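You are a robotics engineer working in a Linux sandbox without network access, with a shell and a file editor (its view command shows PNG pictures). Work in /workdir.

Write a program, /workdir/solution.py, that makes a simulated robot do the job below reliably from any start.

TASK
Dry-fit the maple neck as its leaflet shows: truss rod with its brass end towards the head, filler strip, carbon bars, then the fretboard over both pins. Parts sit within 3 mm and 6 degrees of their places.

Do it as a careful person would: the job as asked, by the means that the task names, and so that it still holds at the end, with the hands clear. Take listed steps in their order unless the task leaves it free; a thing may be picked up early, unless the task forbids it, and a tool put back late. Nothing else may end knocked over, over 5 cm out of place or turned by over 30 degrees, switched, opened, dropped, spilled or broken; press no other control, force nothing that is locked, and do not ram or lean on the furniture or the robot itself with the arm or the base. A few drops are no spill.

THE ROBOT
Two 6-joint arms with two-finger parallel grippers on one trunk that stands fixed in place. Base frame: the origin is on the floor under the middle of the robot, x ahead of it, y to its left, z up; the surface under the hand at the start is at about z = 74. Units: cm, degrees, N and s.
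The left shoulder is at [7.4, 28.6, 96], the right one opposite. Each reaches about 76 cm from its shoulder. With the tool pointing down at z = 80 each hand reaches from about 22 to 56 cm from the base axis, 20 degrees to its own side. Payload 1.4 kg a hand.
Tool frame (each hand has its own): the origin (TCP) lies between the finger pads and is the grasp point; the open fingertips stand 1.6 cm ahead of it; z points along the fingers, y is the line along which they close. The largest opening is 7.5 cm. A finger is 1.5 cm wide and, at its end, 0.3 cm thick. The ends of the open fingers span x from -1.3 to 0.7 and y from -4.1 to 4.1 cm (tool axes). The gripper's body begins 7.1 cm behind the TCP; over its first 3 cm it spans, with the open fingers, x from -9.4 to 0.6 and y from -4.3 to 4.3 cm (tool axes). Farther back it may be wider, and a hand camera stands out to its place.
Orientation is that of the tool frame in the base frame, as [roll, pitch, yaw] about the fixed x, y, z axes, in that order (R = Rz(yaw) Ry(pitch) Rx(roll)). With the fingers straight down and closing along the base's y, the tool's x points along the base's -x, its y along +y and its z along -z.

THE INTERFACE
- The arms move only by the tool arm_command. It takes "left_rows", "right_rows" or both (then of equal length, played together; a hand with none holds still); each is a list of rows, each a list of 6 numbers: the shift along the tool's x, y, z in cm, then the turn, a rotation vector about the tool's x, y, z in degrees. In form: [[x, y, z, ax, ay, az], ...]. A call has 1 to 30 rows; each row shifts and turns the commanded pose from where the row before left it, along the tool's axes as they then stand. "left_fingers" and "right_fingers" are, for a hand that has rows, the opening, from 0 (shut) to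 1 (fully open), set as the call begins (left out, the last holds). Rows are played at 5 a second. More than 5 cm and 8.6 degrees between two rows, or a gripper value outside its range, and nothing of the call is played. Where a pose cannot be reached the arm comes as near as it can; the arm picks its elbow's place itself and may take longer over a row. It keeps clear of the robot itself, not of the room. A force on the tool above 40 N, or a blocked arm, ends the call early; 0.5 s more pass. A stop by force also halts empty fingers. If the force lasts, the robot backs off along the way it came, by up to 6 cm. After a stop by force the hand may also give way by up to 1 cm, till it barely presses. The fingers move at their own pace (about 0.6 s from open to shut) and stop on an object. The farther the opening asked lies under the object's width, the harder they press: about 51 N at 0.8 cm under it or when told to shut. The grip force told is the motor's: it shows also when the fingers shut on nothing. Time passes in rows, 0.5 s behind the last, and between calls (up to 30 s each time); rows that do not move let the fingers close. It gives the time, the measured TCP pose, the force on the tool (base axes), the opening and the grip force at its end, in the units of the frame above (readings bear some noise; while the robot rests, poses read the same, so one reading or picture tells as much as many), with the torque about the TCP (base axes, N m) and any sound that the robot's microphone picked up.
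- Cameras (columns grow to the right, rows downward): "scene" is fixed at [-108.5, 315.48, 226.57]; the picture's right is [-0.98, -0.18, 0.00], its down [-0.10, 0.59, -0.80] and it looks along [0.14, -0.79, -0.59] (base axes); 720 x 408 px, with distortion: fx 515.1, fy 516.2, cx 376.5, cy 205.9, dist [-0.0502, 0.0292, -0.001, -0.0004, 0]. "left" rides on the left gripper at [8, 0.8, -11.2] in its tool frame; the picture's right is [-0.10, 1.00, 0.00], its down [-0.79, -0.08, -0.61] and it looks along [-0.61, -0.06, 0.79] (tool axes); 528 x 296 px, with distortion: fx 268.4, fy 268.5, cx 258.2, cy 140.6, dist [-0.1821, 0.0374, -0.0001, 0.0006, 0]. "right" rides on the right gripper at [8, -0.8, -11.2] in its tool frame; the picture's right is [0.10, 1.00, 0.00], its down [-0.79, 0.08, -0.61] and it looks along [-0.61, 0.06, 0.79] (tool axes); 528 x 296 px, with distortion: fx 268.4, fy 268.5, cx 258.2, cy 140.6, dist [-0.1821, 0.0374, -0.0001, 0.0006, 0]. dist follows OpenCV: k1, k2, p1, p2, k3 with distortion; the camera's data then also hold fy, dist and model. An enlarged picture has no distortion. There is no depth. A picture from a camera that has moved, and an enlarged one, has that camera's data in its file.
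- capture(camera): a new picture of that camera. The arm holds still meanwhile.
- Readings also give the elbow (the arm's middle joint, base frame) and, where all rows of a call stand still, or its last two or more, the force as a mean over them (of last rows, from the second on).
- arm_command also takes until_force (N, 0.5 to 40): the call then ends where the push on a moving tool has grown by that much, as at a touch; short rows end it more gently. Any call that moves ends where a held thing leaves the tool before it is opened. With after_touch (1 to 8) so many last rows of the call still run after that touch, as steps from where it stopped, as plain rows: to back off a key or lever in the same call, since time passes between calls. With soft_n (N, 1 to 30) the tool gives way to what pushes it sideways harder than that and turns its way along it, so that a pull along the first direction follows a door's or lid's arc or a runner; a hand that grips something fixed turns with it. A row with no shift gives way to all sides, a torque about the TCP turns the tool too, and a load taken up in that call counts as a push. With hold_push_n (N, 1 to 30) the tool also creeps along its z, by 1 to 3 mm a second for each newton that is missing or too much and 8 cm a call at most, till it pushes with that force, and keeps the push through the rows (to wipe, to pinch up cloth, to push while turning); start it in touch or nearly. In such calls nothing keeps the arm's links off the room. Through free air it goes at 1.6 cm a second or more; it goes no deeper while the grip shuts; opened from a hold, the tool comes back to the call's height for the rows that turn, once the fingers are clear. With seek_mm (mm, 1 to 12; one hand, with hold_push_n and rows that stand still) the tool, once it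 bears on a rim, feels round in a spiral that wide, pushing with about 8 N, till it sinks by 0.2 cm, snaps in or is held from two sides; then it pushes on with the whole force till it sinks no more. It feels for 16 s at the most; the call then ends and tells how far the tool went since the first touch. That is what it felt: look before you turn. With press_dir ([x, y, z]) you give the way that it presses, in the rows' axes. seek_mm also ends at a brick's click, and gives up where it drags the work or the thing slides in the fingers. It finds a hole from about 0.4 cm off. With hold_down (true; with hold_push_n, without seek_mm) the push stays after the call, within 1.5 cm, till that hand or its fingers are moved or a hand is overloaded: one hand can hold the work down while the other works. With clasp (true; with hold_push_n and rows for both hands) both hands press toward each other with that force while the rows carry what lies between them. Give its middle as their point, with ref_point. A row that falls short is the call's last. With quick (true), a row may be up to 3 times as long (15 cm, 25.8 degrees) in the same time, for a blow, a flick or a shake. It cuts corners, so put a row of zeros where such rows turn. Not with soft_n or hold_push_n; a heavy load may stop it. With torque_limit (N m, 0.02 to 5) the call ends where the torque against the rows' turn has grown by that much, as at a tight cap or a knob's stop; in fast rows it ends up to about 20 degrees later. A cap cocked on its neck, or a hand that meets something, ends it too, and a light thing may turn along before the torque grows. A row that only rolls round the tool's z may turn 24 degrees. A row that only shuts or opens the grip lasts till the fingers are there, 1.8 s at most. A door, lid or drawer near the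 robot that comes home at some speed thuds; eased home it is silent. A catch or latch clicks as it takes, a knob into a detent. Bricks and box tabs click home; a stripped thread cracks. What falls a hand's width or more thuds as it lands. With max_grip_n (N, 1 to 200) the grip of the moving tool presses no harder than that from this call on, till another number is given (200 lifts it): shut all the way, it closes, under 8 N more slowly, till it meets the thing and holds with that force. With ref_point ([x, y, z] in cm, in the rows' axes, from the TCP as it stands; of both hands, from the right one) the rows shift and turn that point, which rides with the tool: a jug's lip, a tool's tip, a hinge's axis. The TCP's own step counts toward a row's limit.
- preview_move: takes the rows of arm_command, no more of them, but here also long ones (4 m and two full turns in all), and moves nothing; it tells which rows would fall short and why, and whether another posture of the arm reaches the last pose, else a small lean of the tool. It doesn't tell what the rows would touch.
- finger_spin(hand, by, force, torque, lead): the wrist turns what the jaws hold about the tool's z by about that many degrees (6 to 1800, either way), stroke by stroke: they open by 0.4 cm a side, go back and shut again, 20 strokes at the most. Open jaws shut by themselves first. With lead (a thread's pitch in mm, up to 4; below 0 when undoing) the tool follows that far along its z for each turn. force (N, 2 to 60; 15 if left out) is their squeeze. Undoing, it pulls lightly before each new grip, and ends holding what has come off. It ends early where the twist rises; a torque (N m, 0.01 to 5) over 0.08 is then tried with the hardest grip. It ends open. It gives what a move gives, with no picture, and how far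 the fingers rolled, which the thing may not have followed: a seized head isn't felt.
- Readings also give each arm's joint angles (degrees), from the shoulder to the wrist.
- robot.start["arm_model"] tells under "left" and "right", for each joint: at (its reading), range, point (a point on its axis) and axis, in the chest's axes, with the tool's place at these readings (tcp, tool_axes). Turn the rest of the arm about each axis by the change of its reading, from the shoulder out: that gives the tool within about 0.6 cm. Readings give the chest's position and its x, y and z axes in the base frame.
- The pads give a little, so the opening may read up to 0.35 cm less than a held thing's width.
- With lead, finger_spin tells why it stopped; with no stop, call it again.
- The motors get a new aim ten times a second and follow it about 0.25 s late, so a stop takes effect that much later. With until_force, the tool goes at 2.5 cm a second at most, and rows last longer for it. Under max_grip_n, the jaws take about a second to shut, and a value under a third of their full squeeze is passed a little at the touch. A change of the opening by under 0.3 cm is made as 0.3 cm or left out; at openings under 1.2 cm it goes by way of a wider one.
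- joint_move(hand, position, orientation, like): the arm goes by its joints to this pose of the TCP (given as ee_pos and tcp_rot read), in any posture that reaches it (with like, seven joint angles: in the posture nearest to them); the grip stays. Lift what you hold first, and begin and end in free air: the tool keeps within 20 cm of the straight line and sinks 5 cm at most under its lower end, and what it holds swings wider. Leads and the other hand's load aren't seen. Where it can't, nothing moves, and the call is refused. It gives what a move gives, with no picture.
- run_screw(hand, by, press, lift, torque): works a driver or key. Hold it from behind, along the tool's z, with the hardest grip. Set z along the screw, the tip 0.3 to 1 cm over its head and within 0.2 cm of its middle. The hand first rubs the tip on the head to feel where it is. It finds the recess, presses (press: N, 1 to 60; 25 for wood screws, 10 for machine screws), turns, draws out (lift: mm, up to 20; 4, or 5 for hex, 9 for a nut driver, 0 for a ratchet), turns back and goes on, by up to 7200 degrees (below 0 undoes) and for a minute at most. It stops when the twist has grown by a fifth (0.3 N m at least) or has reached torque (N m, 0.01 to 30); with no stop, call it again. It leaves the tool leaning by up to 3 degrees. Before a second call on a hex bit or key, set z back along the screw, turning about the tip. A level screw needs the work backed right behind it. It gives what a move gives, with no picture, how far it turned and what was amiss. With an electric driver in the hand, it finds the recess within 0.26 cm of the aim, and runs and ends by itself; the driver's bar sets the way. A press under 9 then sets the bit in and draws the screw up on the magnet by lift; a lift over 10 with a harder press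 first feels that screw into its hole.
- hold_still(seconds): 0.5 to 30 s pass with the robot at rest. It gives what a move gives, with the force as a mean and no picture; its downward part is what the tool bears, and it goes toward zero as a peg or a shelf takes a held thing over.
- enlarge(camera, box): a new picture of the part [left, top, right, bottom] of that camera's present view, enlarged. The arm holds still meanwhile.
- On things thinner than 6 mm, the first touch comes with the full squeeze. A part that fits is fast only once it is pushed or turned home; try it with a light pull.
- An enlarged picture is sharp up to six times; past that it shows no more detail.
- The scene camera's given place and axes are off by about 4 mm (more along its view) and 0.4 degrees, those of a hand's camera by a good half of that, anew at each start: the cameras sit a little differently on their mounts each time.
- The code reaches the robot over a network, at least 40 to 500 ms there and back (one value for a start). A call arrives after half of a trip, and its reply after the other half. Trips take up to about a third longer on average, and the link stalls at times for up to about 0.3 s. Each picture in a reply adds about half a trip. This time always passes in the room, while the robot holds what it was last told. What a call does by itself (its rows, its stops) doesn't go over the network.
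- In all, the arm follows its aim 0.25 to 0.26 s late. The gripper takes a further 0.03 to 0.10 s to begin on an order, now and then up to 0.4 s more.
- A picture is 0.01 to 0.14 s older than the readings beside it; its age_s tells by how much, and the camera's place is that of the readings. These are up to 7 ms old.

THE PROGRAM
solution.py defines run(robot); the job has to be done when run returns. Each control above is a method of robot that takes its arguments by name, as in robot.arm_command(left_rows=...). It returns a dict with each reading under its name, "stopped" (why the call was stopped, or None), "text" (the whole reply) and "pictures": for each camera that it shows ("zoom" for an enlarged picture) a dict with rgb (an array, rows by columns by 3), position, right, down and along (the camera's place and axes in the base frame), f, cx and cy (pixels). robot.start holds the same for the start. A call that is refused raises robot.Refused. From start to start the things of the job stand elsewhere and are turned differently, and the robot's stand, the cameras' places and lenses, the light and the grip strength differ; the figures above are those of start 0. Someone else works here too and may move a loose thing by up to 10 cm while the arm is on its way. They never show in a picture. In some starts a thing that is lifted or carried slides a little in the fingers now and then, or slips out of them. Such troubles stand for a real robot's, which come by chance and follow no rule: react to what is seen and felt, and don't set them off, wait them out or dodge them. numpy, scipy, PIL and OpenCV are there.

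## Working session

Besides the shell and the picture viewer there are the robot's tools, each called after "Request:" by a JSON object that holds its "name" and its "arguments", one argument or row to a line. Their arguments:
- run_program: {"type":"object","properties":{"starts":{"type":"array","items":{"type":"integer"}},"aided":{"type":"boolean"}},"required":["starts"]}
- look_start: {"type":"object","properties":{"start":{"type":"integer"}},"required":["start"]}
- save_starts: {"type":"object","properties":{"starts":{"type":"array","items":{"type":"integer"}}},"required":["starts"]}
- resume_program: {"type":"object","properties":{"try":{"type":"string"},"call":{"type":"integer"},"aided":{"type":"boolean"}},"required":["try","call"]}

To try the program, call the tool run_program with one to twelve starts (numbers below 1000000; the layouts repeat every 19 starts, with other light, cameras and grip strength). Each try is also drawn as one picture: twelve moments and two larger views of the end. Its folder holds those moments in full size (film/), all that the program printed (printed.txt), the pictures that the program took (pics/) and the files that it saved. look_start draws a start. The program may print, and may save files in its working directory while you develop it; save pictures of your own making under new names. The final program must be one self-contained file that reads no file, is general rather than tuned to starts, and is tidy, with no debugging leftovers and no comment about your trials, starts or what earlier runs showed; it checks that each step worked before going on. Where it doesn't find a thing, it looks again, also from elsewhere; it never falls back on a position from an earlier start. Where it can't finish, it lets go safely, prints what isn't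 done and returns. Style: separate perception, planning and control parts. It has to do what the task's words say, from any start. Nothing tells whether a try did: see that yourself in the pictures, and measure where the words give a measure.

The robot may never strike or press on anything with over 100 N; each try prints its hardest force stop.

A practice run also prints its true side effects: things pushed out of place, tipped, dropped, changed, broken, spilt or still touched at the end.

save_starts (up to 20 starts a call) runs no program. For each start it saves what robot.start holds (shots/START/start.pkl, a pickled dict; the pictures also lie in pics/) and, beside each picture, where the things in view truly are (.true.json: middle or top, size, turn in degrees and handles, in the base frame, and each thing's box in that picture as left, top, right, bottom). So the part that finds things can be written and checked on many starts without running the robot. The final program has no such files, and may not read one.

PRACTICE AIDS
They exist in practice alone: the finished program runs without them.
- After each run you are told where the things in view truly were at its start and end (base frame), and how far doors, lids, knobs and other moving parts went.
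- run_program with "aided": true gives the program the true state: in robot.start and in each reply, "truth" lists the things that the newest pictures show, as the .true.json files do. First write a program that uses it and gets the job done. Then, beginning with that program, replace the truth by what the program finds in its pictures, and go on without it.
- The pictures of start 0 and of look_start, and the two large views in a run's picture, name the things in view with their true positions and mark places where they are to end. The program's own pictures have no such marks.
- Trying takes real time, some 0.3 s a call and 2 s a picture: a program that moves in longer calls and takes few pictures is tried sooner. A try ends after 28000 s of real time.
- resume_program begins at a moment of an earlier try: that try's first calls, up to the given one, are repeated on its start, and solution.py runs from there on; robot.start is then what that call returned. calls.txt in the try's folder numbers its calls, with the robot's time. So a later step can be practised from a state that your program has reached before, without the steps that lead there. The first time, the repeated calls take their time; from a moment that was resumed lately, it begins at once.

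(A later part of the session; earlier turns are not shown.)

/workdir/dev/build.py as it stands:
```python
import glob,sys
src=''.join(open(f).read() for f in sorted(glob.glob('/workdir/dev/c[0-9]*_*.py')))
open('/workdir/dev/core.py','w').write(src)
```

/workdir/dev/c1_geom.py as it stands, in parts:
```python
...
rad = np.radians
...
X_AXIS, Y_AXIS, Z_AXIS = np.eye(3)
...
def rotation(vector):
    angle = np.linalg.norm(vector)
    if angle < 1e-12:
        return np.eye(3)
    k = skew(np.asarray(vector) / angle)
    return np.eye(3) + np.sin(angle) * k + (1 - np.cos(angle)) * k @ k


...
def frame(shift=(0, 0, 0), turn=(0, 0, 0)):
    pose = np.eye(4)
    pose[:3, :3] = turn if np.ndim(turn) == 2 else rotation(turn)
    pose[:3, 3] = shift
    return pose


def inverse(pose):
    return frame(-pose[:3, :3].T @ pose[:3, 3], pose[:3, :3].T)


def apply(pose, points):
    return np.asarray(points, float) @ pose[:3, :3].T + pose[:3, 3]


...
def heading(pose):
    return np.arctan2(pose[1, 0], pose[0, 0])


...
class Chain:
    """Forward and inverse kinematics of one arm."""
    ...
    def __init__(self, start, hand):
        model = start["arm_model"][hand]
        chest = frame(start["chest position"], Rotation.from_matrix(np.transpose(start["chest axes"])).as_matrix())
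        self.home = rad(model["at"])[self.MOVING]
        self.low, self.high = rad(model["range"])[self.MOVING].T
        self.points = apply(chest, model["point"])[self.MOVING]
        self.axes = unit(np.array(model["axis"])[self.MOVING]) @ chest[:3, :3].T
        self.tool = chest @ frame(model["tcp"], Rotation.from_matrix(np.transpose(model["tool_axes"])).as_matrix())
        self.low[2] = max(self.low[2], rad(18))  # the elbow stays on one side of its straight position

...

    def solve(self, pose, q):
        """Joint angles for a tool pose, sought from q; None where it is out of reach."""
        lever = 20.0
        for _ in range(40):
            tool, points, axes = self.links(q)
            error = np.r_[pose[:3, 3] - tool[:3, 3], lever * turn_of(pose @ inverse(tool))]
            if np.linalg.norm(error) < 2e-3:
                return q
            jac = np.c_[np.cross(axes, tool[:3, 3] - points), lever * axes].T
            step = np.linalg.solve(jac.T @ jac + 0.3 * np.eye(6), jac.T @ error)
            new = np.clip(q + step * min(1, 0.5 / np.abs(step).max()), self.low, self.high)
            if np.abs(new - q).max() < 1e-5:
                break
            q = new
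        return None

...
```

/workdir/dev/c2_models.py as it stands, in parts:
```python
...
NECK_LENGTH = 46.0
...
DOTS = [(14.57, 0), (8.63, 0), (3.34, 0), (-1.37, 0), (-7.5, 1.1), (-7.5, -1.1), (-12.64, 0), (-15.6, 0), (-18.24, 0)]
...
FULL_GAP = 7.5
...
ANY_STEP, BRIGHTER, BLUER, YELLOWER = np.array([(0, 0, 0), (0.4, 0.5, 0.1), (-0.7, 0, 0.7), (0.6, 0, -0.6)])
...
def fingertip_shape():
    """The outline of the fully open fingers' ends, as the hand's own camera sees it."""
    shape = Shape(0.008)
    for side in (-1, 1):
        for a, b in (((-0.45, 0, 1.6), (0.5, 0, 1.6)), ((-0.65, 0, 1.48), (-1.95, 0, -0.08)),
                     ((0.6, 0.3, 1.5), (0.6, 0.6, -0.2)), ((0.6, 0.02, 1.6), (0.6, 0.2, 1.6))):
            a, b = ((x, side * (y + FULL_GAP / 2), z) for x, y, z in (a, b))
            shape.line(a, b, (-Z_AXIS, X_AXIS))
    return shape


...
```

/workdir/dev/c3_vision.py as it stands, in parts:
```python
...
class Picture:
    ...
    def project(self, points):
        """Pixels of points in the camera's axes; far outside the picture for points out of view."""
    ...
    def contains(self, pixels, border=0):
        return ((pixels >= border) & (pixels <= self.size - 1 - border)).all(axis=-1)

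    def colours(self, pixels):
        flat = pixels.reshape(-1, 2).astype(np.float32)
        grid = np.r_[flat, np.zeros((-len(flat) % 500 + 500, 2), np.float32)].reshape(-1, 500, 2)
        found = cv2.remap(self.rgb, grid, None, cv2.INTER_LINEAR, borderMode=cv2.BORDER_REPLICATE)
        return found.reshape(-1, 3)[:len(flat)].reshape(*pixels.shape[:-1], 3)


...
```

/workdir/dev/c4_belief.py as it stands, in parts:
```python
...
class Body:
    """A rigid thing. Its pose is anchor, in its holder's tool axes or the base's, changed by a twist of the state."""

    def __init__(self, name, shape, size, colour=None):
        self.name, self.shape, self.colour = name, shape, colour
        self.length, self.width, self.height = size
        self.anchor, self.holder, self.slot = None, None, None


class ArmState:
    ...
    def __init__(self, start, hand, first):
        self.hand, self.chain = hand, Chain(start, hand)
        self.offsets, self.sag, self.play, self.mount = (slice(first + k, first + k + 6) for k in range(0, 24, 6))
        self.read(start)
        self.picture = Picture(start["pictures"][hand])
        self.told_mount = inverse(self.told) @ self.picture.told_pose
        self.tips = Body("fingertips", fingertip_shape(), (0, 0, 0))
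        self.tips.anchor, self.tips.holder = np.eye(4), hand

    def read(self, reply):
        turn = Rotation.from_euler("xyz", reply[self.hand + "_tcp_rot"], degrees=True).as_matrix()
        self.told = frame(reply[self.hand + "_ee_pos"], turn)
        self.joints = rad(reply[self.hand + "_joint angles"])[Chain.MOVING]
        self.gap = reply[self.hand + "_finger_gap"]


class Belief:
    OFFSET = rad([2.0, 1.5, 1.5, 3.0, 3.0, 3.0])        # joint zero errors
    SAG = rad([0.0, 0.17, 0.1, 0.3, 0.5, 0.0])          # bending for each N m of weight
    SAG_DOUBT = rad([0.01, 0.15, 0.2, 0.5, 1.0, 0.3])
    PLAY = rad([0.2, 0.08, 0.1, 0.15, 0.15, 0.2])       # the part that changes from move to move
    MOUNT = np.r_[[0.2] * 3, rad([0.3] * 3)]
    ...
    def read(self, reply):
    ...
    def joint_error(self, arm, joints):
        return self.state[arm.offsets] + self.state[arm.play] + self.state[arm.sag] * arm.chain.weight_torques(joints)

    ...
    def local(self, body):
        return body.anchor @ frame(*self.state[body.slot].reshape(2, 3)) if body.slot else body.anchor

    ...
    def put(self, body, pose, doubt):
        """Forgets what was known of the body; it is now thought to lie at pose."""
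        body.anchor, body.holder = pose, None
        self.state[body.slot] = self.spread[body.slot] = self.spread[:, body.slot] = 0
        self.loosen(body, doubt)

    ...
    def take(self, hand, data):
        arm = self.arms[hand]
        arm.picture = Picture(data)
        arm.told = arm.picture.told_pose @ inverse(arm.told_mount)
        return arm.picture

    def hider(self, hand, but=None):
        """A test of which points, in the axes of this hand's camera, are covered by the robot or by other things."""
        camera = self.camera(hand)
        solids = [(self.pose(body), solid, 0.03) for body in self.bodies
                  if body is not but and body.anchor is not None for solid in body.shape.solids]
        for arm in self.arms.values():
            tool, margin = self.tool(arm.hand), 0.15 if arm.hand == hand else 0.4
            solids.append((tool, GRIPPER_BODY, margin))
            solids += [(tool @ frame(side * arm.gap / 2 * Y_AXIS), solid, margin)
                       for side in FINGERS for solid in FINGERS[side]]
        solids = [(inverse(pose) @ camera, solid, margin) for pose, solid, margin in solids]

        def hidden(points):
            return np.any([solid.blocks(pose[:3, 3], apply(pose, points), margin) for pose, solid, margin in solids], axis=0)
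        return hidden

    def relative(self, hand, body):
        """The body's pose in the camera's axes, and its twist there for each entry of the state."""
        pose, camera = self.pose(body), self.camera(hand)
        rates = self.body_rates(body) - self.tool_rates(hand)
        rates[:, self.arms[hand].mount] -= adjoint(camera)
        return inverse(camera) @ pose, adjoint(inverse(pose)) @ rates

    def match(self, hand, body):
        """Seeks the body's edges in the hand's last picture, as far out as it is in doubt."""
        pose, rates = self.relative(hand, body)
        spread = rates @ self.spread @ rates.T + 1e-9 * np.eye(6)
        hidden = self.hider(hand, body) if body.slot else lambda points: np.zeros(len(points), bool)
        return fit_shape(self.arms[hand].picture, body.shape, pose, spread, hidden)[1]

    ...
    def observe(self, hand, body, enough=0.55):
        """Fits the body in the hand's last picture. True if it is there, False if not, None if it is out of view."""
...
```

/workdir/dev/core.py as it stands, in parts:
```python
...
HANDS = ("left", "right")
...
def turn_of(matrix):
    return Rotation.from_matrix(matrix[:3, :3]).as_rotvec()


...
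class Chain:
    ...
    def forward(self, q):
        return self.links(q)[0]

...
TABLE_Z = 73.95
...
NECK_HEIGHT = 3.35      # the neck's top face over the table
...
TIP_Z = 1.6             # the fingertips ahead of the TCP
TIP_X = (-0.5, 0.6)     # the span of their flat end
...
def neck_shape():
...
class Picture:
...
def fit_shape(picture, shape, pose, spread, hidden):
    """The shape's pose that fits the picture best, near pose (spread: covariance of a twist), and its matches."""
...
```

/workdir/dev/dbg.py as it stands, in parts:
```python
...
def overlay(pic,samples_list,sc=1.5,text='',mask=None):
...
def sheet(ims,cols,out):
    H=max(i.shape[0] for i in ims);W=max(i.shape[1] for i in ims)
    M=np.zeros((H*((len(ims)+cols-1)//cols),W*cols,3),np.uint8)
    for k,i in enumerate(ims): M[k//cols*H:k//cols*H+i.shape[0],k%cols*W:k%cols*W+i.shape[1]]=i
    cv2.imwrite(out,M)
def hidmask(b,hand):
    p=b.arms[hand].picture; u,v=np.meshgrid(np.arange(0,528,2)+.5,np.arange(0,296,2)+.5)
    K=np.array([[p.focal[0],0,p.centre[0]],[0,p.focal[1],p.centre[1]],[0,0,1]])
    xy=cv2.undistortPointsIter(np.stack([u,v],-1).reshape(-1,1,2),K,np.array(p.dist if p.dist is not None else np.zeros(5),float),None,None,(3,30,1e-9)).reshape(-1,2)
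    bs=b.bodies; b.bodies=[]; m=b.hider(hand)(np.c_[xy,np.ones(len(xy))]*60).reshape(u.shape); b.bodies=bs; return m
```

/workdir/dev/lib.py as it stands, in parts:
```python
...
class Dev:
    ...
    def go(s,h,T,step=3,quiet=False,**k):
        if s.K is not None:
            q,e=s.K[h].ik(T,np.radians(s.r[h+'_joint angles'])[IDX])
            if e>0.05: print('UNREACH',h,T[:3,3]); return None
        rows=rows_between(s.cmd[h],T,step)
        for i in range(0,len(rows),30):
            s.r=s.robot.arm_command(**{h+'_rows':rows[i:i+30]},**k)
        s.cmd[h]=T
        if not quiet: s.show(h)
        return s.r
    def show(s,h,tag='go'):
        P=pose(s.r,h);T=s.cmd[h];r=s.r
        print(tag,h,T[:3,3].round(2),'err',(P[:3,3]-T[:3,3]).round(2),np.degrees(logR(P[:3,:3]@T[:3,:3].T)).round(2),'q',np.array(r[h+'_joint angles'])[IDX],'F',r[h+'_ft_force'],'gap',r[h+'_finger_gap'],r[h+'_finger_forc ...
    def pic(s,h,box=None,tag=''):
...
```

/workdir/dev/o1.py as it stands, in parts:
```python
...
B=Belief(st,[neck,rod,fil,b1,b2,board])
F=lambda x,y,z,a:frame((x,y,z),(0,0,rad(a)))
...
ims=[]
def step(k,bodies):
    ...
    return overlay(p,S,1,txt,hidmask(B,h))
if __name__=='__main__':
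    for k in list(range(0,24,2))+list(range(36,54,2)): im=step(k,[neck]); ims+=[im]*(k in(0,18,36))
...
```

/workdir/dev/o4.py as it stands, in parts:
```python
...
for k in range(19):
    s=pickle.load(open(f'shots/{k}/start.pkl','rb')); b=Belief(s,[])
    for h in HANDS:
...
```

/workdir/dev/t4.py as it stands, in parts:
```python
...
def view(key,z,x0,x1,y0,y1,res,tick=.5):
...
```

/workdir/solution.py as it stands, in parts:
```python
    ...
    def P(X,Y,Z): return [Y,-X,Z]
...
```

```bash
cd /workdir; python3 - <<'E'
s=open('dev/c1_geom.py').read()
s=s.replace("self.low, self.high = rad(model[\"range\"])[self.MOVING].T","self.low, self.high = (rad(model[\"range\"])[self.MOVING] + rad([3, -3])).T")
s=s.replace("rad(18))  #","rad(14))  #")
s=s.replace('''    def solve(self, pose, q):
        """Joint angles for a tool pose, sought from q; None where it is out of reach."""''','''    def solve(self, pose, q, offsets=0):
        """Joint angles for a tool pose, sought from q; None where it is out of reach."""''')
s=s.replace("tool, points, axes = self.links(q)\n            error","tool, points, axes = self.links(q + offsets)\n            error")
s=s.replace("0.3 * np.eye(6), jac.T @ error)","(0.01 + np.linalg.norm(error)) * np.eye(6), jac.T @ error)")
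s=s.replace("if np.abs(new - q).max() < 1e-5:","if np.abs(new - q).max() < 2e-4 * np.linalg.norm(error):")
s+='''
    def balls(self, q):
        """Spheres (x, y, z, radius) that enclose the arm, its gripper and its camera."""
        tool, p, _ = self.links(q)
        links = np.r_[np.linspace(p[1], p[2], 6), np.linspace(p[2], p[3], 6)[1:], [p[4]]]
        hand = np.array([(-4.5, 0, -14, 4.5), (-4.5, -3.5, -8.5, 5), (-4.5, 3.5, -8.5, 5), (3, 0, -12.5, 3),
                         (8, 0, -12, 3.2), (-1.2, -3.3, -2.5, 2.8), (-1.2, 3.3, -2.5, 2.8), (0, -3, 0.5, 1.5),
                         (0, 3, 0.5, 1.5)])
        return np.r_[np.c_[links, np.full(len(links), 4.5)], np.c_[apply(tool, hand[:, :3]), hand[:, 3]]]


def clearance(balls, others):
    distances = np.linalg.norm(balls[:, None, :3] - others[:, :3], axis=2)
    return (distances - balls[:, None, 3] - others[:, 3]).min()


def pointing_down(facing, lean=0.0, roll=0.0):
    """A tool orientation: the camera faces this heading, the fingers lean toward it and roll round it."""
    return rotation(facing * Z_AXIS) @ rotation(roll * X_AXIS) @ rotation(-lean * Y_AXIS) @ np.diag([-1.0, 1, -1])


def raised(pose, height):
    return frame(height * Z_AXIS) @ pose
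'''
open('dev/c1_geom.py','w').write(s)
s=open('dev/c2_models.py').read()
s=s.replace("side * (y + FULL_GAP / 2), z)","side * (y + 3.785), z)").replace("(0.6, 0.3, 1.5), (0.6, 0.6, -0.2)","(0.6, 0.29, 1.5), (0.6, 0.6, -0.2)")
open('dev/c2_models.py','w').write(s)
s=open('dev/c4_belief.py').read()
s=s.replace('''        self.joints = rad(reply[self.hand + "_joint angles"])[Chain.MOVING]
        self.gap = reply[self.hand + "_finger_gap"]
''','''        self.joints = rad(reply[self.hand + "_joint angles"])[Chain.MOVING]
        self.gap = reply[self.hand + "_finger_gap"]
        self.refine_joints()

    def refine_joints(self):
        """The pose is told more finely than the joint angles."""
        finer = self.chain.solve(self.told, self.joints)
        self.joints = self.joints if finer is None else finer
''')
s=s.replace('''        arm.told = arm.picture.told_pose @ inverse(arm.told_mount)
''','''        arm.told = arm.picture.told_pose @ inverse(arm.told_mount)
        arm.refine_joints()
''')
s=s.replace('''    def __init__(self, name, shape, size, colour=None):
        self.name, self.shape, self.colour = name, shape, colour
        self.length, self.width, self.height = size
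        self.anchor, self.holder, self.slot = None, None, None
''','''    def __init__(self, name, shape, size=(0, 0, 0), kind=None):
        self.name, self.shape, self.kind = name, shape, kind
        self.length, self.width, self.height = size
        self.anchor, self.holder, self.slot = None, None, None
        self.fitted = False

    def axis(self, count=15):
        return np.linspace(-0.5, 0.5, count)[:, None] * self.length * X_AXIS
''').replace('Body("fingertips", fingertip_shape(), (0, 0, 0))','Body("fingertips", fingertip_shape())')
s=s.replace('''    def hider(self, hand, but=None):
        """A test of which points, in the axes of this hand's camera, are covered by the robot or by other things."""
        camera = self.camera(hand)
        solids = [(self.pose(body), solid, 0.03) for body in self.bodies
                  if body is not but and body.anchor is not None for solid in body.shape.solids]
''','''    def hider(self, hand, bodies=()):
        """A test of which points, in the axes of this hand's camera, are covered by the robot or by these things."""
        camera = self.camera(hand)
        solids = [(self.pose(body), solid, 0.03) for body in bodies for solid in body.shape.solids]
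''')
s=s.replace('''        hidden = self.hider(hand, body) if body.slot else lambda points: np.zeros(len(points), bool)
''','''        others = [other for other in self.bodies if other is not body and other.anchor is not None and not other.fitted]
        hidden = self.hider(hand, others) if body.slot else lambda points: np.zeros(len(points), bool)
''')
open('dev/c4_belief.py','w').write(s)
s=open('dev/dbg.py').read()
s=s.replace("bs=b.bodies; b.bodies=[]; m=","m=").replace(" b.bodies=bs;","")
open('dev/dbg.py','w').write(s)
E
cat > dev/c5_find.py <<'E'


# ======================================================================================
# Perception 3: finding the things in a view from above, made from the pictures
# ======================================================================================

class TopView:
    """Log colours of the table as seen from above, for things at a given height. Rows go along y, columns along x."""

    CELL = 0.23
    CORNER = np.array([5.0, -72.0])
    SHAPE = (628, 348)

    def __init__(self, height):
        rows, columns = np.indices(self.SHAPE)
        self.points = np.dstack([self.CORNER + self.CELL * np.dstack([columns, rows]), np.full(self.SHAPE, height)])
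        self.colour = np.zeros((*self.SHAPE, 3), np.float32)
        self.detail = np.zeros(self.SHAPE, np.float32)

    def add(self, picture, camera, hidden):
        """Each place keeps the colour of the picture that shows it in most detail."""
        points = apply(inverse(camera), self.points)
        pixels = picture.project(points)
        coarse = points[2::4, 2::4]
        covered = hidden(coarse.reshape(-1, 3)).reshape(coarse.shape[:2])
        covered = cv2.resize(covered.astype(np.float32), self.SHAPE[::-1]) > 0
        detail = picture.focal[0] * (camera[2, 3] - self.points[0, 0, 2]) / (points ** 2).sum(axis=2)
        detail *= picture.contains(pixels, 1) & ~covered & (detail > 2.2)
        colour = np.log(picture.colours(pixels) + 10)
        green = (detail > 0) & (colour[..., 1] > colour[..., 0] - 0.02) & (redness(colour) < -0.1)
        if green.sum() > 500:
            colour -= np.median(colour[green], axis=0)  # relative to the table, so that the light's tint drops out
            better = detail > self.detail
            self.colour[better], self.detail[better] = colour[better], detail[better]

    def colours_at(self, pose, points):
        cells = np.rint((apply(pose, points)[:, 1::-1] - self.CORNER[::-1]) / self.CELL).astype(int)
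        return self.colour[tuple(np.clip(cells, 0, np.subtract(self.SHAPE, 1)).T)]

    def sweep(self, feature, pattern, length, count):
        """The best places for a long straight thing, as (score, pose); pattern rates its cross-section from 0 to 1."""
        seen = (self.detail > 0).astype(np.float32)
        if not seen.any():
            return []
        centre, radius = cv2.minEnclosingCircle(cv2.findNonZero(seen))
        size, cells = 2 * int(radius) + 41, int(length / self.CELL) | 1
        found = []
        for angle in rad(np.arange(0, 180, 1.5)):
            turn = rotation(angle * Z_AXIS)[:2, :2]
            warp = np.c_[turn, centre - turn @ [size // 2, size // 2]]
            values, known = (cv2.warpAffine(layer, warp, (size, size), flags=cv2.INTER_LINEAR | cv2.WARP_INVERSE_MAP)
                             for layer in (feature, seen))
            values = cv2.blur(values, (5, 1))
            rating = np.clip(pattern(lambda cells_aside: np.roll(values, -cells_aside, axis=0)), 0, 1)
            rating = (cv2.dilate(rating, np.ones((3, 1))) - 0.4) * (cv2.erode(known, np.ones((7, 5))) > 0.99)
            inner, outer = (cv2.boxFilter(rating, -1, (n, 1), normalize=False) for n in (cells, cells + 16))
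            score = cv2.blur((2 * inner - outer) / (0.6 * cells), (3, 3))
            for _ in range(count):
                _, top, _, (column, row) = cv2.minMaxLoc(score)
                score[max(row - 7, 0):row + 8] = -1
                place = self.CORNER + self.CELL * warp @ [column, row, 1]
                found.append((top, frame((*place, self.points[0, 0, 2]), angle * Z_AXIS)))
        best = []
        for score, pose in sorted(found, key=lambda item: -item[0]):
            if score > 0.15 and len(best) < count and not any(overlap(pose, other, length) for _, other in best):
                best.append((score, pose))
        return best


def redness(colour):
    """High for the strips and the board, low for the green table and for pale wood."""
    return (colour[..., 0] + colour[..., 2]) / 2 - colour[..., 1]


def overlap(pose, other, length):
    """Whether two long things would lie along one another."""
    points = apply(inverse(other) @ pose, np.linspace(-0.5, 0.5, 21)[:, None] * length * X_AXIS)
    return ((np.abs(points[:, 1]) < 1.1) & (np.abs(points[:, 0]) < length / 2)).mean() > 0.3


def reversed_pose(pose):
    return pose @ frame(turn=np.pi * Z_AXIS)


def neck_candidates(view):
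    """Three dark channels between four bright lands."""
    def pattern(at):
        return np.min([np.minimum(at(k - 3), at(k + 3)) - at(k) for k in (-6, 0, 6)], axis=0) / 0.15
    return [pose for _, pose in view.sweep(view.colour[..., :2].mean(axis=2), pattern, 37.2, 2)]


def strip_kind(view, pose):
    red, green, blue = np.median(view.colours_at(pose, np.linspace(-16, 16, 60)[:, None] * X_AXIS), axis=0)
    return "rod" if blue - red > 0.65 else "filler" if red - blue > 0.2 and red - green > 0.55 else "bar"


def strip_candidates(view, strip):
    def pattern(at):
        return (at(0) - np.maximum(at(-5), at(5))) / 0.12
    poses = [pose for score, pose in view.sweep(redness(view.colour), pattern, strip.length, 8)
             if score > 0.5 and strip_kind(view, pose) == strip.kind]
    if strip.kind == "rod":  # its head is the brass end
        end = np.linspace(19.8, 21.4, 6)[:, None] * X_AXIS
        poses = [max((pose, reversed_pose(pose)), key=lambda p: view.colours_at(p, end).mean(axis=0) @ YELLOWER)
                 for pose in poses]
    return poses


def board_candidates(view):
    def pattern(at):
        inside = np.minimum(at(-8), at(8))
        return np.minimum(inside - np.maximum(at(-16), at(16)) + 0.04, inside - 0.12) / 0.12

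    def dots(pose):
        patch = [(x, y, 0) for x in (-0.3, 0, 0.3) for y in (-0.3, 0, 0.3)]
        return np.mean([view.colours_at(pose, np.add(patch, (*dot, 0)))[:, 2].max() for dot in DOTS])
    return [max((pose, reversed_pose(pose)), key=dots)
            for score, pose in view.sweep(redness(view.colour), pattern, NECK_LENGTH, 1) if score > 0.35]
E
python3 dev/build.py; cat > dev/o5.py <<'E'
from o1 import *
def show(v,poses,length=40):
    im=np.clip(np.exp(v.colour)*[70,90,60],0,255).astype(np.uint8)[...,::-1]*(v.detail>0)[...,None]; im=np.ascontiguousarray(im)
    for p,l in poses:
        a,b=((apply(p,[[-l/2,0,0],[l/2,0,0]])[:,:2]-v.CORNER)/v.CELL).astype(int); cv2.circle(im,tuple(a),2,(255,255,0),-1); cv2.circle(im,tuple(b),2,(0,0,255),-1)
    return im
if __name__=='__main__':
    B.put(neck,F(44.2,1.,77.3,-88),(1,1,.05,.02,.02,2))
    for k in (0,2,10,20,36,40,52): step(k,[neck])
    v=TopView(75.7);ims=[]
    for k in (18,30,34,58,52,22): step(k,[neck]); h=L[k]['hand']; t=time.time(); v.add(B.arms[h].picture,B.camera(h),B.hider(h))
    print(time.time()-t); P=[]
    for b,kind in((rod,'rod'),(fil,'filler'),(b1,'bar')):
        b.kind=kind;t=time.time()
        for p in strip_candidates(v,b): P.append((p,b.length)); print(kind,p[:3,3],np.degrees(heading(p)),np.median(v.colours_at(p,np.linspace(-16,16,60)[:,None]*X_AXIS),0),time.time()-t)
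    for p in board_candidates(v): P.append((p,46)); print(p[:3,3],np.degrees(heading(p)))
    ims.append(show(v,P))
    for k in (0,1,4,5):
        s=pickle.load(open(f'shots/{k}/start.pkl','rb')); b=Belief(s,[]); h='left'; v=TopView(77.3); v.add(b.arms[h].picture,b.camera(h),b.hider(h))
        ims.append(show(v,[(p,37) for p in neck_candidates(v)]))
    sheet(ims,5,'v/a.png')
E
python3 dev/o5.py | tail -9
```

```text
34 neck 202 0.98  [ 0.02 -0.06  0.  ][ 0.05 -0.02 -0.02] 0.02s
58 neck 199 0.95  [ 0.55 -0.26  0.06][ 0.01 -1.1  -0.58] 0.03s
52 neck 288 0.87  [-0.26  0.15 -0.02][0.11 0.11 0.31] 0.03s
22 neck 226 1.00  [ 0.07 -0.01 -0.07][-0.09 -0.08 -0.1 ] 0.03s
0.04781675338745117
rod [31.18 -8.04 75.7 ] -93.00000000000001 [-0.8  -0.51  0.24] 1.0174272060394287
bar [ 34.22 -11.66  75.7 ] 87.0 [-0.69 -0.87 -0.67] 1.0166435241699219
bar [25.71 -7.33 75.7 ] 88.5 [0.29 0.   0.  ] 1.0168890953063965
[55.25  3.62 75.7 ] 96.00000000000001
```

View /workdir/v/a.png

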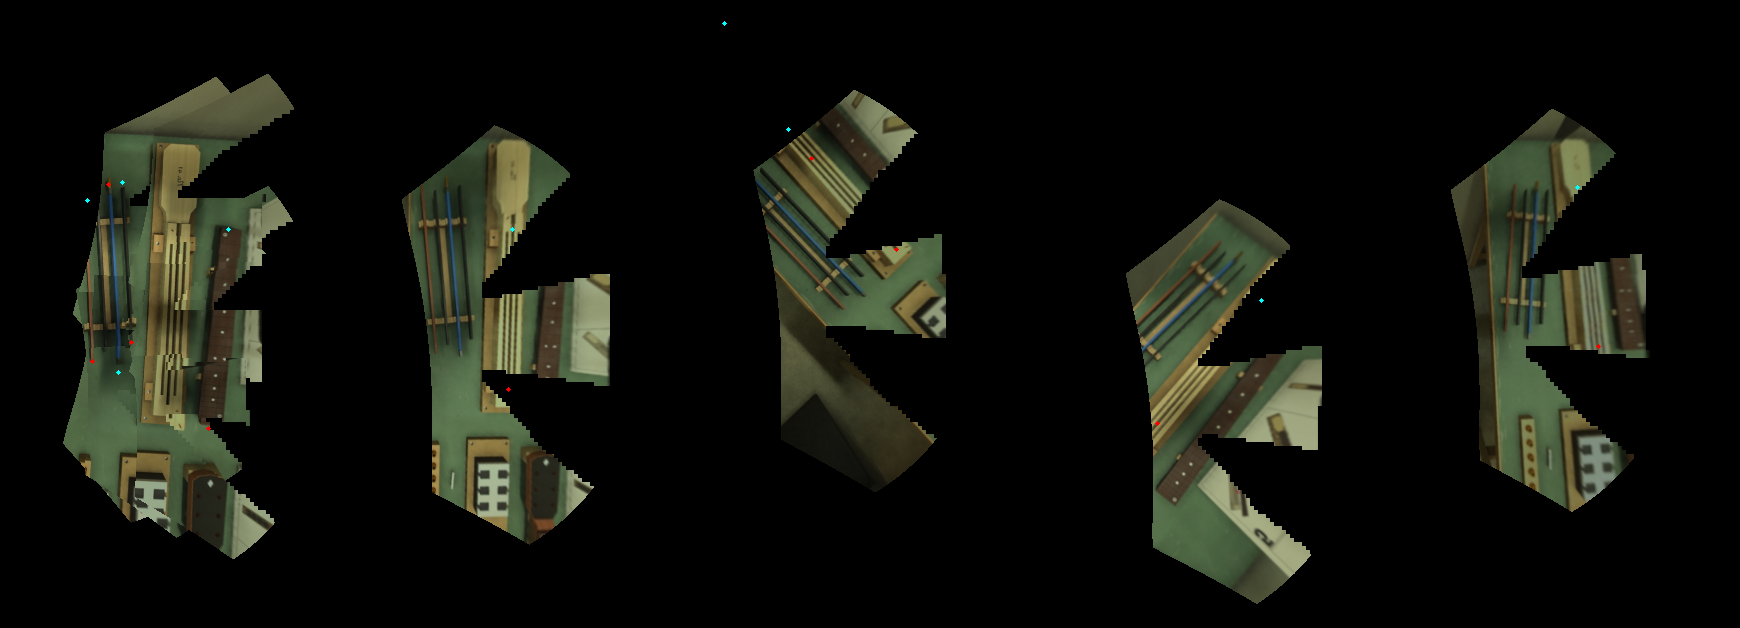

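```bash
cd /workdir; cat > dev/c6_plan.py <<'E'


# ======================================================================================
# Planning: postures, grasps and viewpoints
# ======================================================================================

class Planner:
    ARM_GAP = 3.0  # between the spheres of the two arms

    def __init__(self, belief, neck):
        self.belief, self.neck = belief, neck

    def posture(self, hand, tool, seed=None):
        """The joint readings at which the tool truly has this pose; None where it is out of reach."""
        arm = self.belief.arms[hand]
        joints = seed
        if seed is None:
            joints = rad([0, 25, 75, 70, 90, 0])
            x, y, _ = tool[:3, 3] - arm.chain.points[0]
            joints[0] = np.arctan2(y, x)
            joints[5] = np.clip((joints[0] - heading(tool)) % (2 * np.pi) - np.pi, -2, 2)
        for _ in range(2):
            if joints is not None:
                joints = arm.chain.solve(tool, joints, self.belief.joint_error(arm, joints))
        return joints

    def balls(self, hand, joints=None):
        """Spheres round the arm and what it holds."""
        arm = self.belief.arms[hand]
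        joints = arm.joints if joints is None else joints
        true = joints + self.belief.joint_error(arm, joints)
        balls = [arm.chain.balls(true)]
        for body in self.belief.bodies:
            if body.holder == hand:
                middle = apply(arm.chain.forward(true) @ self.belief.local(body), body.axis())
                balls.append(np.c_[middle, np.full(len(middle), 1 + body.width / 2)])
        return np.concatenate(balls)

    def swept(self, hand, postures):
        """Spheres round the arm on its way from where it is through these postures."""
        way = [self.belief.arms[hand].joints, *postures]
        return np.concatenate([self.balls(hand, joints) for a, b in zip(way, way[1:] or way)
                               for joints in np.linspace(a, b, 2 + int(np.abs(b - a).max() / rad(10)))])

    def outward(self):
        """The sign of the neck's y on the side away from the robot."""
        return -np.sign(inverse(self.belief.pose(self.neck))[1, 3])

    def in_free_room(self, balls):
        """High over the things, and neither beyond the fretboard's place nor beyond the head."""
        x, y, z = apply(inverse(self.belief.pose(self.neck)), balls[:, :3]).T
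        radius = balls[:, 3]
        return (z - radius).min() > 4 and (self.outward() * y + radius).max() < 13 and (x + radius).max() < 39

    def viewpoint(self, hand, target, bearings, avoid=None, distance=26, elevation=40):
        """A posture whose camera sees the target from about one of these bearings, clear of the spheres to avoid."""
        options = []
        for far, high, around, aside in itertools.product((1, 1.2, 1.45, 1.8), (0, 10, -10, 20),
                                                          rad(np.arange(0, 360, 15)), (0, -20, 20)):
            off = min(abs((around - bearing + np.pi) % (2 * np.pi) - np.pi) for bearing in bearings)
            cost = 2 * (far - 1) + abs(high) / 30 + (off / rad(50)) ** 2 + abs(aside) / 50
            options.append((cost, distance * far, rad(elevation + high), around, rad(aside)))
        mount = self.belief.mount(hand)
        for _, far, high, around, aside in sorted(options)[:700]:
            eye = target + far * np.array([np.cos(high) * np.cos(around), np.cos(high) * np.sin(around), np.sin(high)])
            turn = pointing_down(around + np.pi + aside, np.arctan(np.cos(aside) / np.tan(high)) - rad(17))
            if avoid is not None and clearance(np.c_[np.linspace(eye, target, 8)[:-2], np.zeros(6)], avoid) < 0:
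                continue
            joints = self.posture(hand, frame(eye - turn @ mount[:3, 3], turn))
            if joints is None or joints[2] < rad(25):
                continue
            balls = self.balls(hand, joints)
            if self.in_free_room(balls[6:]) and (avoid is None or clearance(balls, avoid) > self.ARM_GAP):
                return joints
        return None

    @staticmethod
    def grip(facing, lean, depth):
        """The tool's pose in a part's frame when the fingertips reach this deep below its top, at its middle."""
        turn = pointing_down(facing, lean)
        corners = np.array([(x, 0, TIP_Z) for x in TIP_X]) @ turn.T
        middle = corners.mean(axis=0)
        return frame((-middle[0], 0, -depth - corners[:, 2].min()), turn)

    def choose_grip(self, poses, depth, hands=HANDS):
        """The hand and grip that can hold a part at all these poses and above them with most ease."""
        best = (np.inf, None, None)
        for hand, facing, lean in itertools.product(hands, (0, np.pi), rad(np.arange(-32, 39, 5.0))):
            grip, cost = self.grip(facing, lean, depth), (lean / rad(25)) ** 2
            chain = self.belief.arms[hand].chain
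            for pose, height in itertools.product(poses, (-1, 6)):
                joints = self.posture(hand, raised(pose, height) @ grip) if cost < best[0] else None
                if joints is None:
                    break
                room = np.minimum(joints - chain.low, chain.high - joints)
                cost += np.exp(-room / rad([8, 8, 14, 5, 8, 5])).sum()
            else:
                best = min(best, (cost, hand, grip), key=lambda item: item[0])
        return best[1:]
E
cat > dev/c7_control.py <<'E'


# ======================================================================================
# Control: moving the arms and taking pictures
# ======================================================================================

class Trouble(Exception):
    """A step did not work."""


def other(hand):
    return HANDS[hand == "left"]


class Driver:
    LAG = rad([0.28, 0.72, 0.42, 0.45, 0.55, 0.5])  # how far friction keeps each joint behind its command

    def __init__(self, robot, belief, planner):
        self.robot, self.belief, self.planner = robot, belief, planner
        self.command = {hand: belief.arms[hand].joints for hand in HANDS}
        self.droop = {hand: np.zeros(6) for hand in HANDS}

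    # ---- rows

    def play(self, hand, commands, **options):
        """Sends one row for each of these commanded postures."""
        chain = self.belief.arms[hand].chain
        for first in range(0, len(commands), 30):
            part = [self.command[hand], *commands[first:first + 30]]
            poses = [chain.forward(joints) for joints in part]
            steps = [inverse(a) @ b for a, b in zip(poses, poses[1:])]
            rows = [[*step[:3, 3].tolist(), *np.degrees(turn_of(step)).tolist()] for step in steps]
            reply = self.robot.arm_command(**{hand + "_rows": rows}, **options)
            self.belief.read(reply)
            self.command[hand] = part[-1]
            if reply["stopped"]:
                self.command[hand] = self.belief.arms[hand].joints
                raise Trouble(f"the {hand} arm was stopped: {reply['stopped']}")

    def follow(self, hand, postures, speed, opening=None):
        """Goes through the postures at about this speed (cm/s), leading each joint by its lag."""
        arm = self.belief.arms[hand]
        commands, here, command = [], arm.joints, self.command[hand]
        for goal in postures:
            way = goal - here
            lag = np.where(np.abs(way) > rad(0.06), self.droop[hand] + self.LAG * np.sign(way), command - here)
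            ends = [arm.chain.forward(joints) for joints in np.linspace(here, goal, 5)]
            length = sum(max(np.linalg.norm(b[:3, 3] - a[:3, 3]), 30 * np.linalg.norm(turn_of(inverse(a) @ b)))
                         for a, b in zip(ends, ends[1:]))
            count = 2 + int(5 * length / speed)
            shares = (1 - np.cos(np.pi * np.arange(1, count + 1) / count)) / 2
            commands += [command + share * (goal + lag - command) for share in shares]
            here, command = goal, goal + lag
        options = {} if opening is None else {hand + "_fingers": opening / FULL_GAP}
        self.play(hand, commands + [command], **options)
        return np.abs(way) > rad(1.0), here

    def fingers(self, hand, opening):
        self.play(hand, [self.command[hand]] * 3, **{hand + "_fingers": opening / FULL_GAP})

    # ---- moves

    def travel(self, hand, joints, opening=None):
        """A move through free air; the other arm first gets out of the way if it has to."""
        way = self.planner.swept(hand, [joints])
        if clearance(way, self.planner.balls(other(hand))) < 1:
            self.park(other(hand))
        moved, goal = self.follow(hand, [joints], 13, opening)
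        self.droop[hand] += 0.25 * moved * np.clip(goal - self.belief.arms[hand].joints, -0.01, 0.01)

    def park(self, hand):
        side = 1 if hand == "left" else -1
        self.follow(hand, [self.planner.posture(hand, frame((27, 28 * side, 97), pointing_down(0)))], 13)

    def postures(self, hand, tools):
        postures = [self.belief.arms[hand].joints]
        for tool in tools:
            postures.append(self.planner.posture(hand, tool, postures[-1]))
            if postures[-1] is None:
                raise Trouble(f"the {hand} arm cannot reach far enough")
        return postures[1:]

    def move(self, hand, *tools, speed=4, opening=None):
        """Short moves of the tool to these true poses."""
        self.follow(hand, self.postures(hand, tools), speed, opening)

    # ---- pictures

    def capture(self, hand):
        return self.belief.take(hand, self.robot.capture(camera=hand)["pictures"][hand])

    def enlarge(self, hand, points):
        """A picture of the part of the view that holds these points; None if none of them is in view."""
        whole = self.belief.arms[hand].lens
        pixels = whole.project(apply(inverse(self.belief.camera(hand)), points))
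        pixels = pixels[whole.contains(pixels)]
        if not len(pixels):
            return None
        low, high = pixels.min(axis=0), pixels.max(axis=0)
        size = whole.size * np.clip(((high - low + 12) / whole.size).max(), 1 / 5, 0.9)
        corner = np.clip((low + high - size) / 2, 0, whole.size - size)
        reply = self.robot.enlarge(camera=hand, box=[int(value) for value in (*corner, *(corner + size))])
        return self.belief.take(hand, reply["pictures"]["zoom"])
E
python3 - <<'E'
s=open('/workdir/dev/c1_geom.py').read()
s="import itertools\n\n"+s if 'itertools' not in s else s
open('/workdir/dev/c1_geom.py','w').write(s)
s=open('/workdir/dev/c4_belief.py').read()
s=s.replace('self.picture = Picture(start["pictures"][hand])','self.picture = self.lens = Picture(start["pictures"][hand])')
open('/workdir/dev/c4_belief.py','w').write(s)
E
cat > dev/harness.py <<'E'
import pickle,time,os,sys,traceback
import numpy as np, cv2
import core
from core import *
from dbg import *
np.set_printoptions(suppress=True,linewidth=170,precision=2)
class Rec:
    def __init__(s,robot): s.r=robot; s.start=robot.start; s.Refused=robot.Refused; s.log=[]; s.clock=0
    def __getattr__(s,n):
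        def f(**k):
            r=getattr(s.r,n)(**k); s.clock=r.get('clock',s.clock); e=dict(r)
            if 'pictures' in e: e['pictures']={c:{**p,'rgb':cv2.imencode('.png',np.asarray(p['rgb']))[1]} for c,p in e['pictures'].items()}
            s.log.append((n,k,e)); s.last=r
            if r.get('sound') or (n=='arm_command' and any(w in r['text'] for w in('sound','short','thud'))): print('   TEXT',r['text'][:160].replace('\n',' '))
            return r
        return f
    def save(s): pickle.dump((dict(s.start),s.log),open('rec.pkl','wb'))
def load(path):
    st,log=pickle.load(open(path,'rb'))
    for n,k,e in log:
        for p in e.get('pictures',{}).values(): p['rgb']=cv2.imdecode(p['rgb'],1)
    return st,log
class Replay:
    def __init__(s,path): s.start,s.log=load(path); s.i=0; s.Refused=ValueError; s.clock=0
    def __getattr__(s,n):
        def f(**k):
            if s.i>=len(s.log): raise SystemExit('replay over')
            m,kk,e=s.log[s.i]; s.i+=1
            if m!=n: raise SystemExit(f'replay diverged at {s.i}: {m} vs {n}')
            s.clock=e.get('clock',s.clock); s.last=e; return e
        return f
    def save(s): pass
class Dbg: n=0; cur=None; robot=None; dir='dbg'
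def flush():
    c=Dbg.cur
    if c: cv2.imwrite(f'{Dbg.dir}/{c["n"]:03d}.jpg',overlay(c['p'],c['S'],1,c['t'])); print('   pic',c['t']+c['x'])
    Dbg.cur=None
def say(*a): flush(); print('[%5.1f]'%Dbg.robot.clock,*a,flush=True)
def install(robot,d='dbg'):
    Dbg.robot=robot; Dbg.dir=d; os.makedirs(d,exist_ok=True); core.say=say
    take,match,absorb,follow=Belief.take,Belief.match,Belief.absorb,Driver.follow
    def t(s,h,data):
        flush(); p=take(s,h,data); Dbg.n+=1; Dbg.cur=dict(n=Dbg.n,p=p,S=[],t=f'{Dbg.n} {h[0]} z{p.focal[0]/268:.1f}',x=''); return p
    def m(s,h,b,*a,**k):
        r=match(s,h,b,*a,**k); c=Dbg.cur
        if c and r is not None and r.picture is c['p'] and len(c['S'])<8: c['S'].append(r); c['t']+=f' {b.name.split()[-1][:4]} {r.count}/{r.quality:.2f}'
        return r
    def ab(s,h,b,sm):
        T0=s.relative(h,b)[0]; tool=inverse(T0)@inverse(s.mount(h)); absorb(s,h,b,sm); d=inverse(T0)@s.relative(h,b)[0]
        q=np.zeros(3) if b.holder else tool[:3,3]; e=apply(d,q)-q; w=np.degrees(turn_of(d))
        if Dbg.cur and (abs(e).max()>.12 or abs(w).max()>.35): Dbg.cur['x']+=f' |{b.name.split()[-1][:4]} {e} {w}'
    def fo(s,h,P,speed,*a,**k):
        flush(); q0=s.belief.arms[h].joints
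        try: return follow(s,h,P,speed,*a,**k)
        finally:
            A=s.belief.arms[h]; e=A.chain.forward(A.joints)[:3,3]-A.chain.forward(P[-1])[:3,3]
            print(f'   go {h[0]} {robot.clock:.0f}s',A.told[:3,3].round(1),'dq',np.degrees(P[-1]-q0).round(1),'eq',np.degrees(A.joints-P[-1]),'e',e,'F',robot.last[h+'_ft_force'],'gap',A.gap)
    Belief.take,Belief.match,Belief.absorb,Driver.follow=t,m,ab,fo
def main(robot,fn,d='dbg'):
    r=robot if isinstance(robot,Replay) else Rec(robot); install(r,d); t=time.time()
    try: fn(r)
    except BaseException: flush(); traceback.print_exc(file=sys.stdout)
    flush(); r.save(); print('real',round(time.time()-t),'sim',r.clock,'at',time.strftime('%H:%M:%S'))
E
cat > dev/c8_survey.py <<'E'


# ======================================================================================
# Looking round: where the neck and the parts are
# ======================================================================================

class Scout:
    def __init__(self, belief, planner, driver, neck):
        self.belief, self.planner, self.driver, self.neck = belief, planner, driver, neck

    def look(self, hand, bodies=(), at=None):
        """Takes a picture, enlarged round the points at if given, and fits the neck and these bodies in it."""
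        picture = self.driver.capture(hand) if at is None else self.driver.enlarge(hand, at)
        if picture is None:
            return dict.fromkeys([self.neck, *bodies])
        return {body: self.belief.observe(hand, body, 0.7 if body is self.neck else 0.6) for body in (self.neck, *bodies)}

    def find_neck(self):
        """Finds the neck in a picture from high up, and with it the first measure of each arm's errors."""
        tips = {hand: [self.belief.match(hand, self.belief.arms[hand].tips)] for hand in HANDS}
        for lean, facing in ((22, 0), (22, 35), (22, -35), (8, 0), (35, 0)):
            for hand, side in (("left", 1), ("right", -1)):
                joints = self.planner.posture(hand, frame((31, 15 * side, 101), pointing_down(rad(facing), rad(lean))))
                if joints is None:
                    continue
                self.driver.travel(hand, joints, FULL_GAP)
                for enlarged in (True, False):
                    if enlarged:
                        self.driver.enlarge(hand, apply(self.belief.tool(hand), self.belief.arms[hand].tips.shape.points))
                    else:
                        self.driver.capture(hand)
                    tips[hand].append(self.belief.match(hand, self.belief.arms[hand].tips))
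            if self.spot_neck():
                break
        else:
            raise Trouble("the neck was not found")
        for hand in HANDS:
            best = max(filter(None, tips[hand]), key=lambda samples: samples.weights.sum())
            self.belief.absorb(hand, self.belief.arms[hand].tips, best)

    def spot_neck(self):
        guesses = []
        for hand in HANDS:
            view = TopView(TABLE_Z + NECK_HEIGHT)
            view.add(self.belief.arms[hand].picture, self.belief.camera(hand), self.belief.hider(hand))
            for pose in neck_candidates(view):
                for turned, along in itertools.product((pose, reversed_pose(pose)), np.arange(-12, 13, 3)):
                    guess = turned @ frame(along * X_AXIS)
                    seen = inverse(self.belief.camera(hand)) @ guess
                    doubt = np.diag(np.r_[1.2, 0.15, 1.2, rad([3, 3, 1])] ** 2)
                    fit, samples = fit_shape(self.belief.arms[hand].picture, self.neck.shape, seen, doubt,
                                             self.belief.hider(hand))
                    if samples is not None and samples.quality > 0.8:
                        score = np.sqrt(samples.share) @ (np.minimum(1, 2.5 * samples.weights) - 0.6)
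                        guesses.append((score, hand, guess, samples))
        if not guesses:
            return False
        _, hand, guess, samples = max(guesses, key=lambda item: item[0])
        self.belief.put(self.neck, guess, (5, 3, 0.03, 0.02, 0.02, 6))
        self.belief.absorb(hand, self.neck, samples)
        return self.belief.observe(other(hand), self.neck, 0.8) is not False

    def survey(self, aside, height, along=11):
        """A view from above of the table this far outward of the neck, made from one picture of each hand."""
        view, neck = TopView(height), self.belief.pose(self.neck)
        outward = self.planner.outward()
        ends = sorted(apply(neck, [(x, outward * aside, -1.5) for x in (-along, along)]), key=lambda point: -point[1])
        for hand, target in zip(HANDS, ends):
            joints = self.planner.viewpoint(hand, target, [heading(neck) - outward * np.pi / 2],
                                            self.planner.balls(other(hand)), 36, 68)
            if joints is not None:
                self.driver.travel(hand, joints, FULL_GAP)
                self.look(hand)
                view.add(self.belief.arms[hand].picture, self.belief.camera(hand), self.belief.hider(hand))
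        return view
E
python3 dev/build.py
cat > solution.py <<'E'
import sys; sys.path.insert(0,'/workdir/dev')
from harness import *
def job(robot):
    neck=Body('neck',neck_shape()); B=Belief(robot.start,[neck]); P=Planner(B,neck); D=Driver(robot,B,P); S=Scout(B,P,D,neck)
    S.find_neck(); say('neck',B.pose(neck)[:3,3],np.degrees(heading(B.pose(neck))))
    V=[S.survey(-15,75.7),S.survey(11,75.75)]
    say('neck',B.pose(neck)[:3,3],np.degrees(heading(B.pose(neck))))
    pickle.dump(V,open('views.pkl','wb'))
def run(robot): main(robot,job)
E
```

```text
(no output)
```

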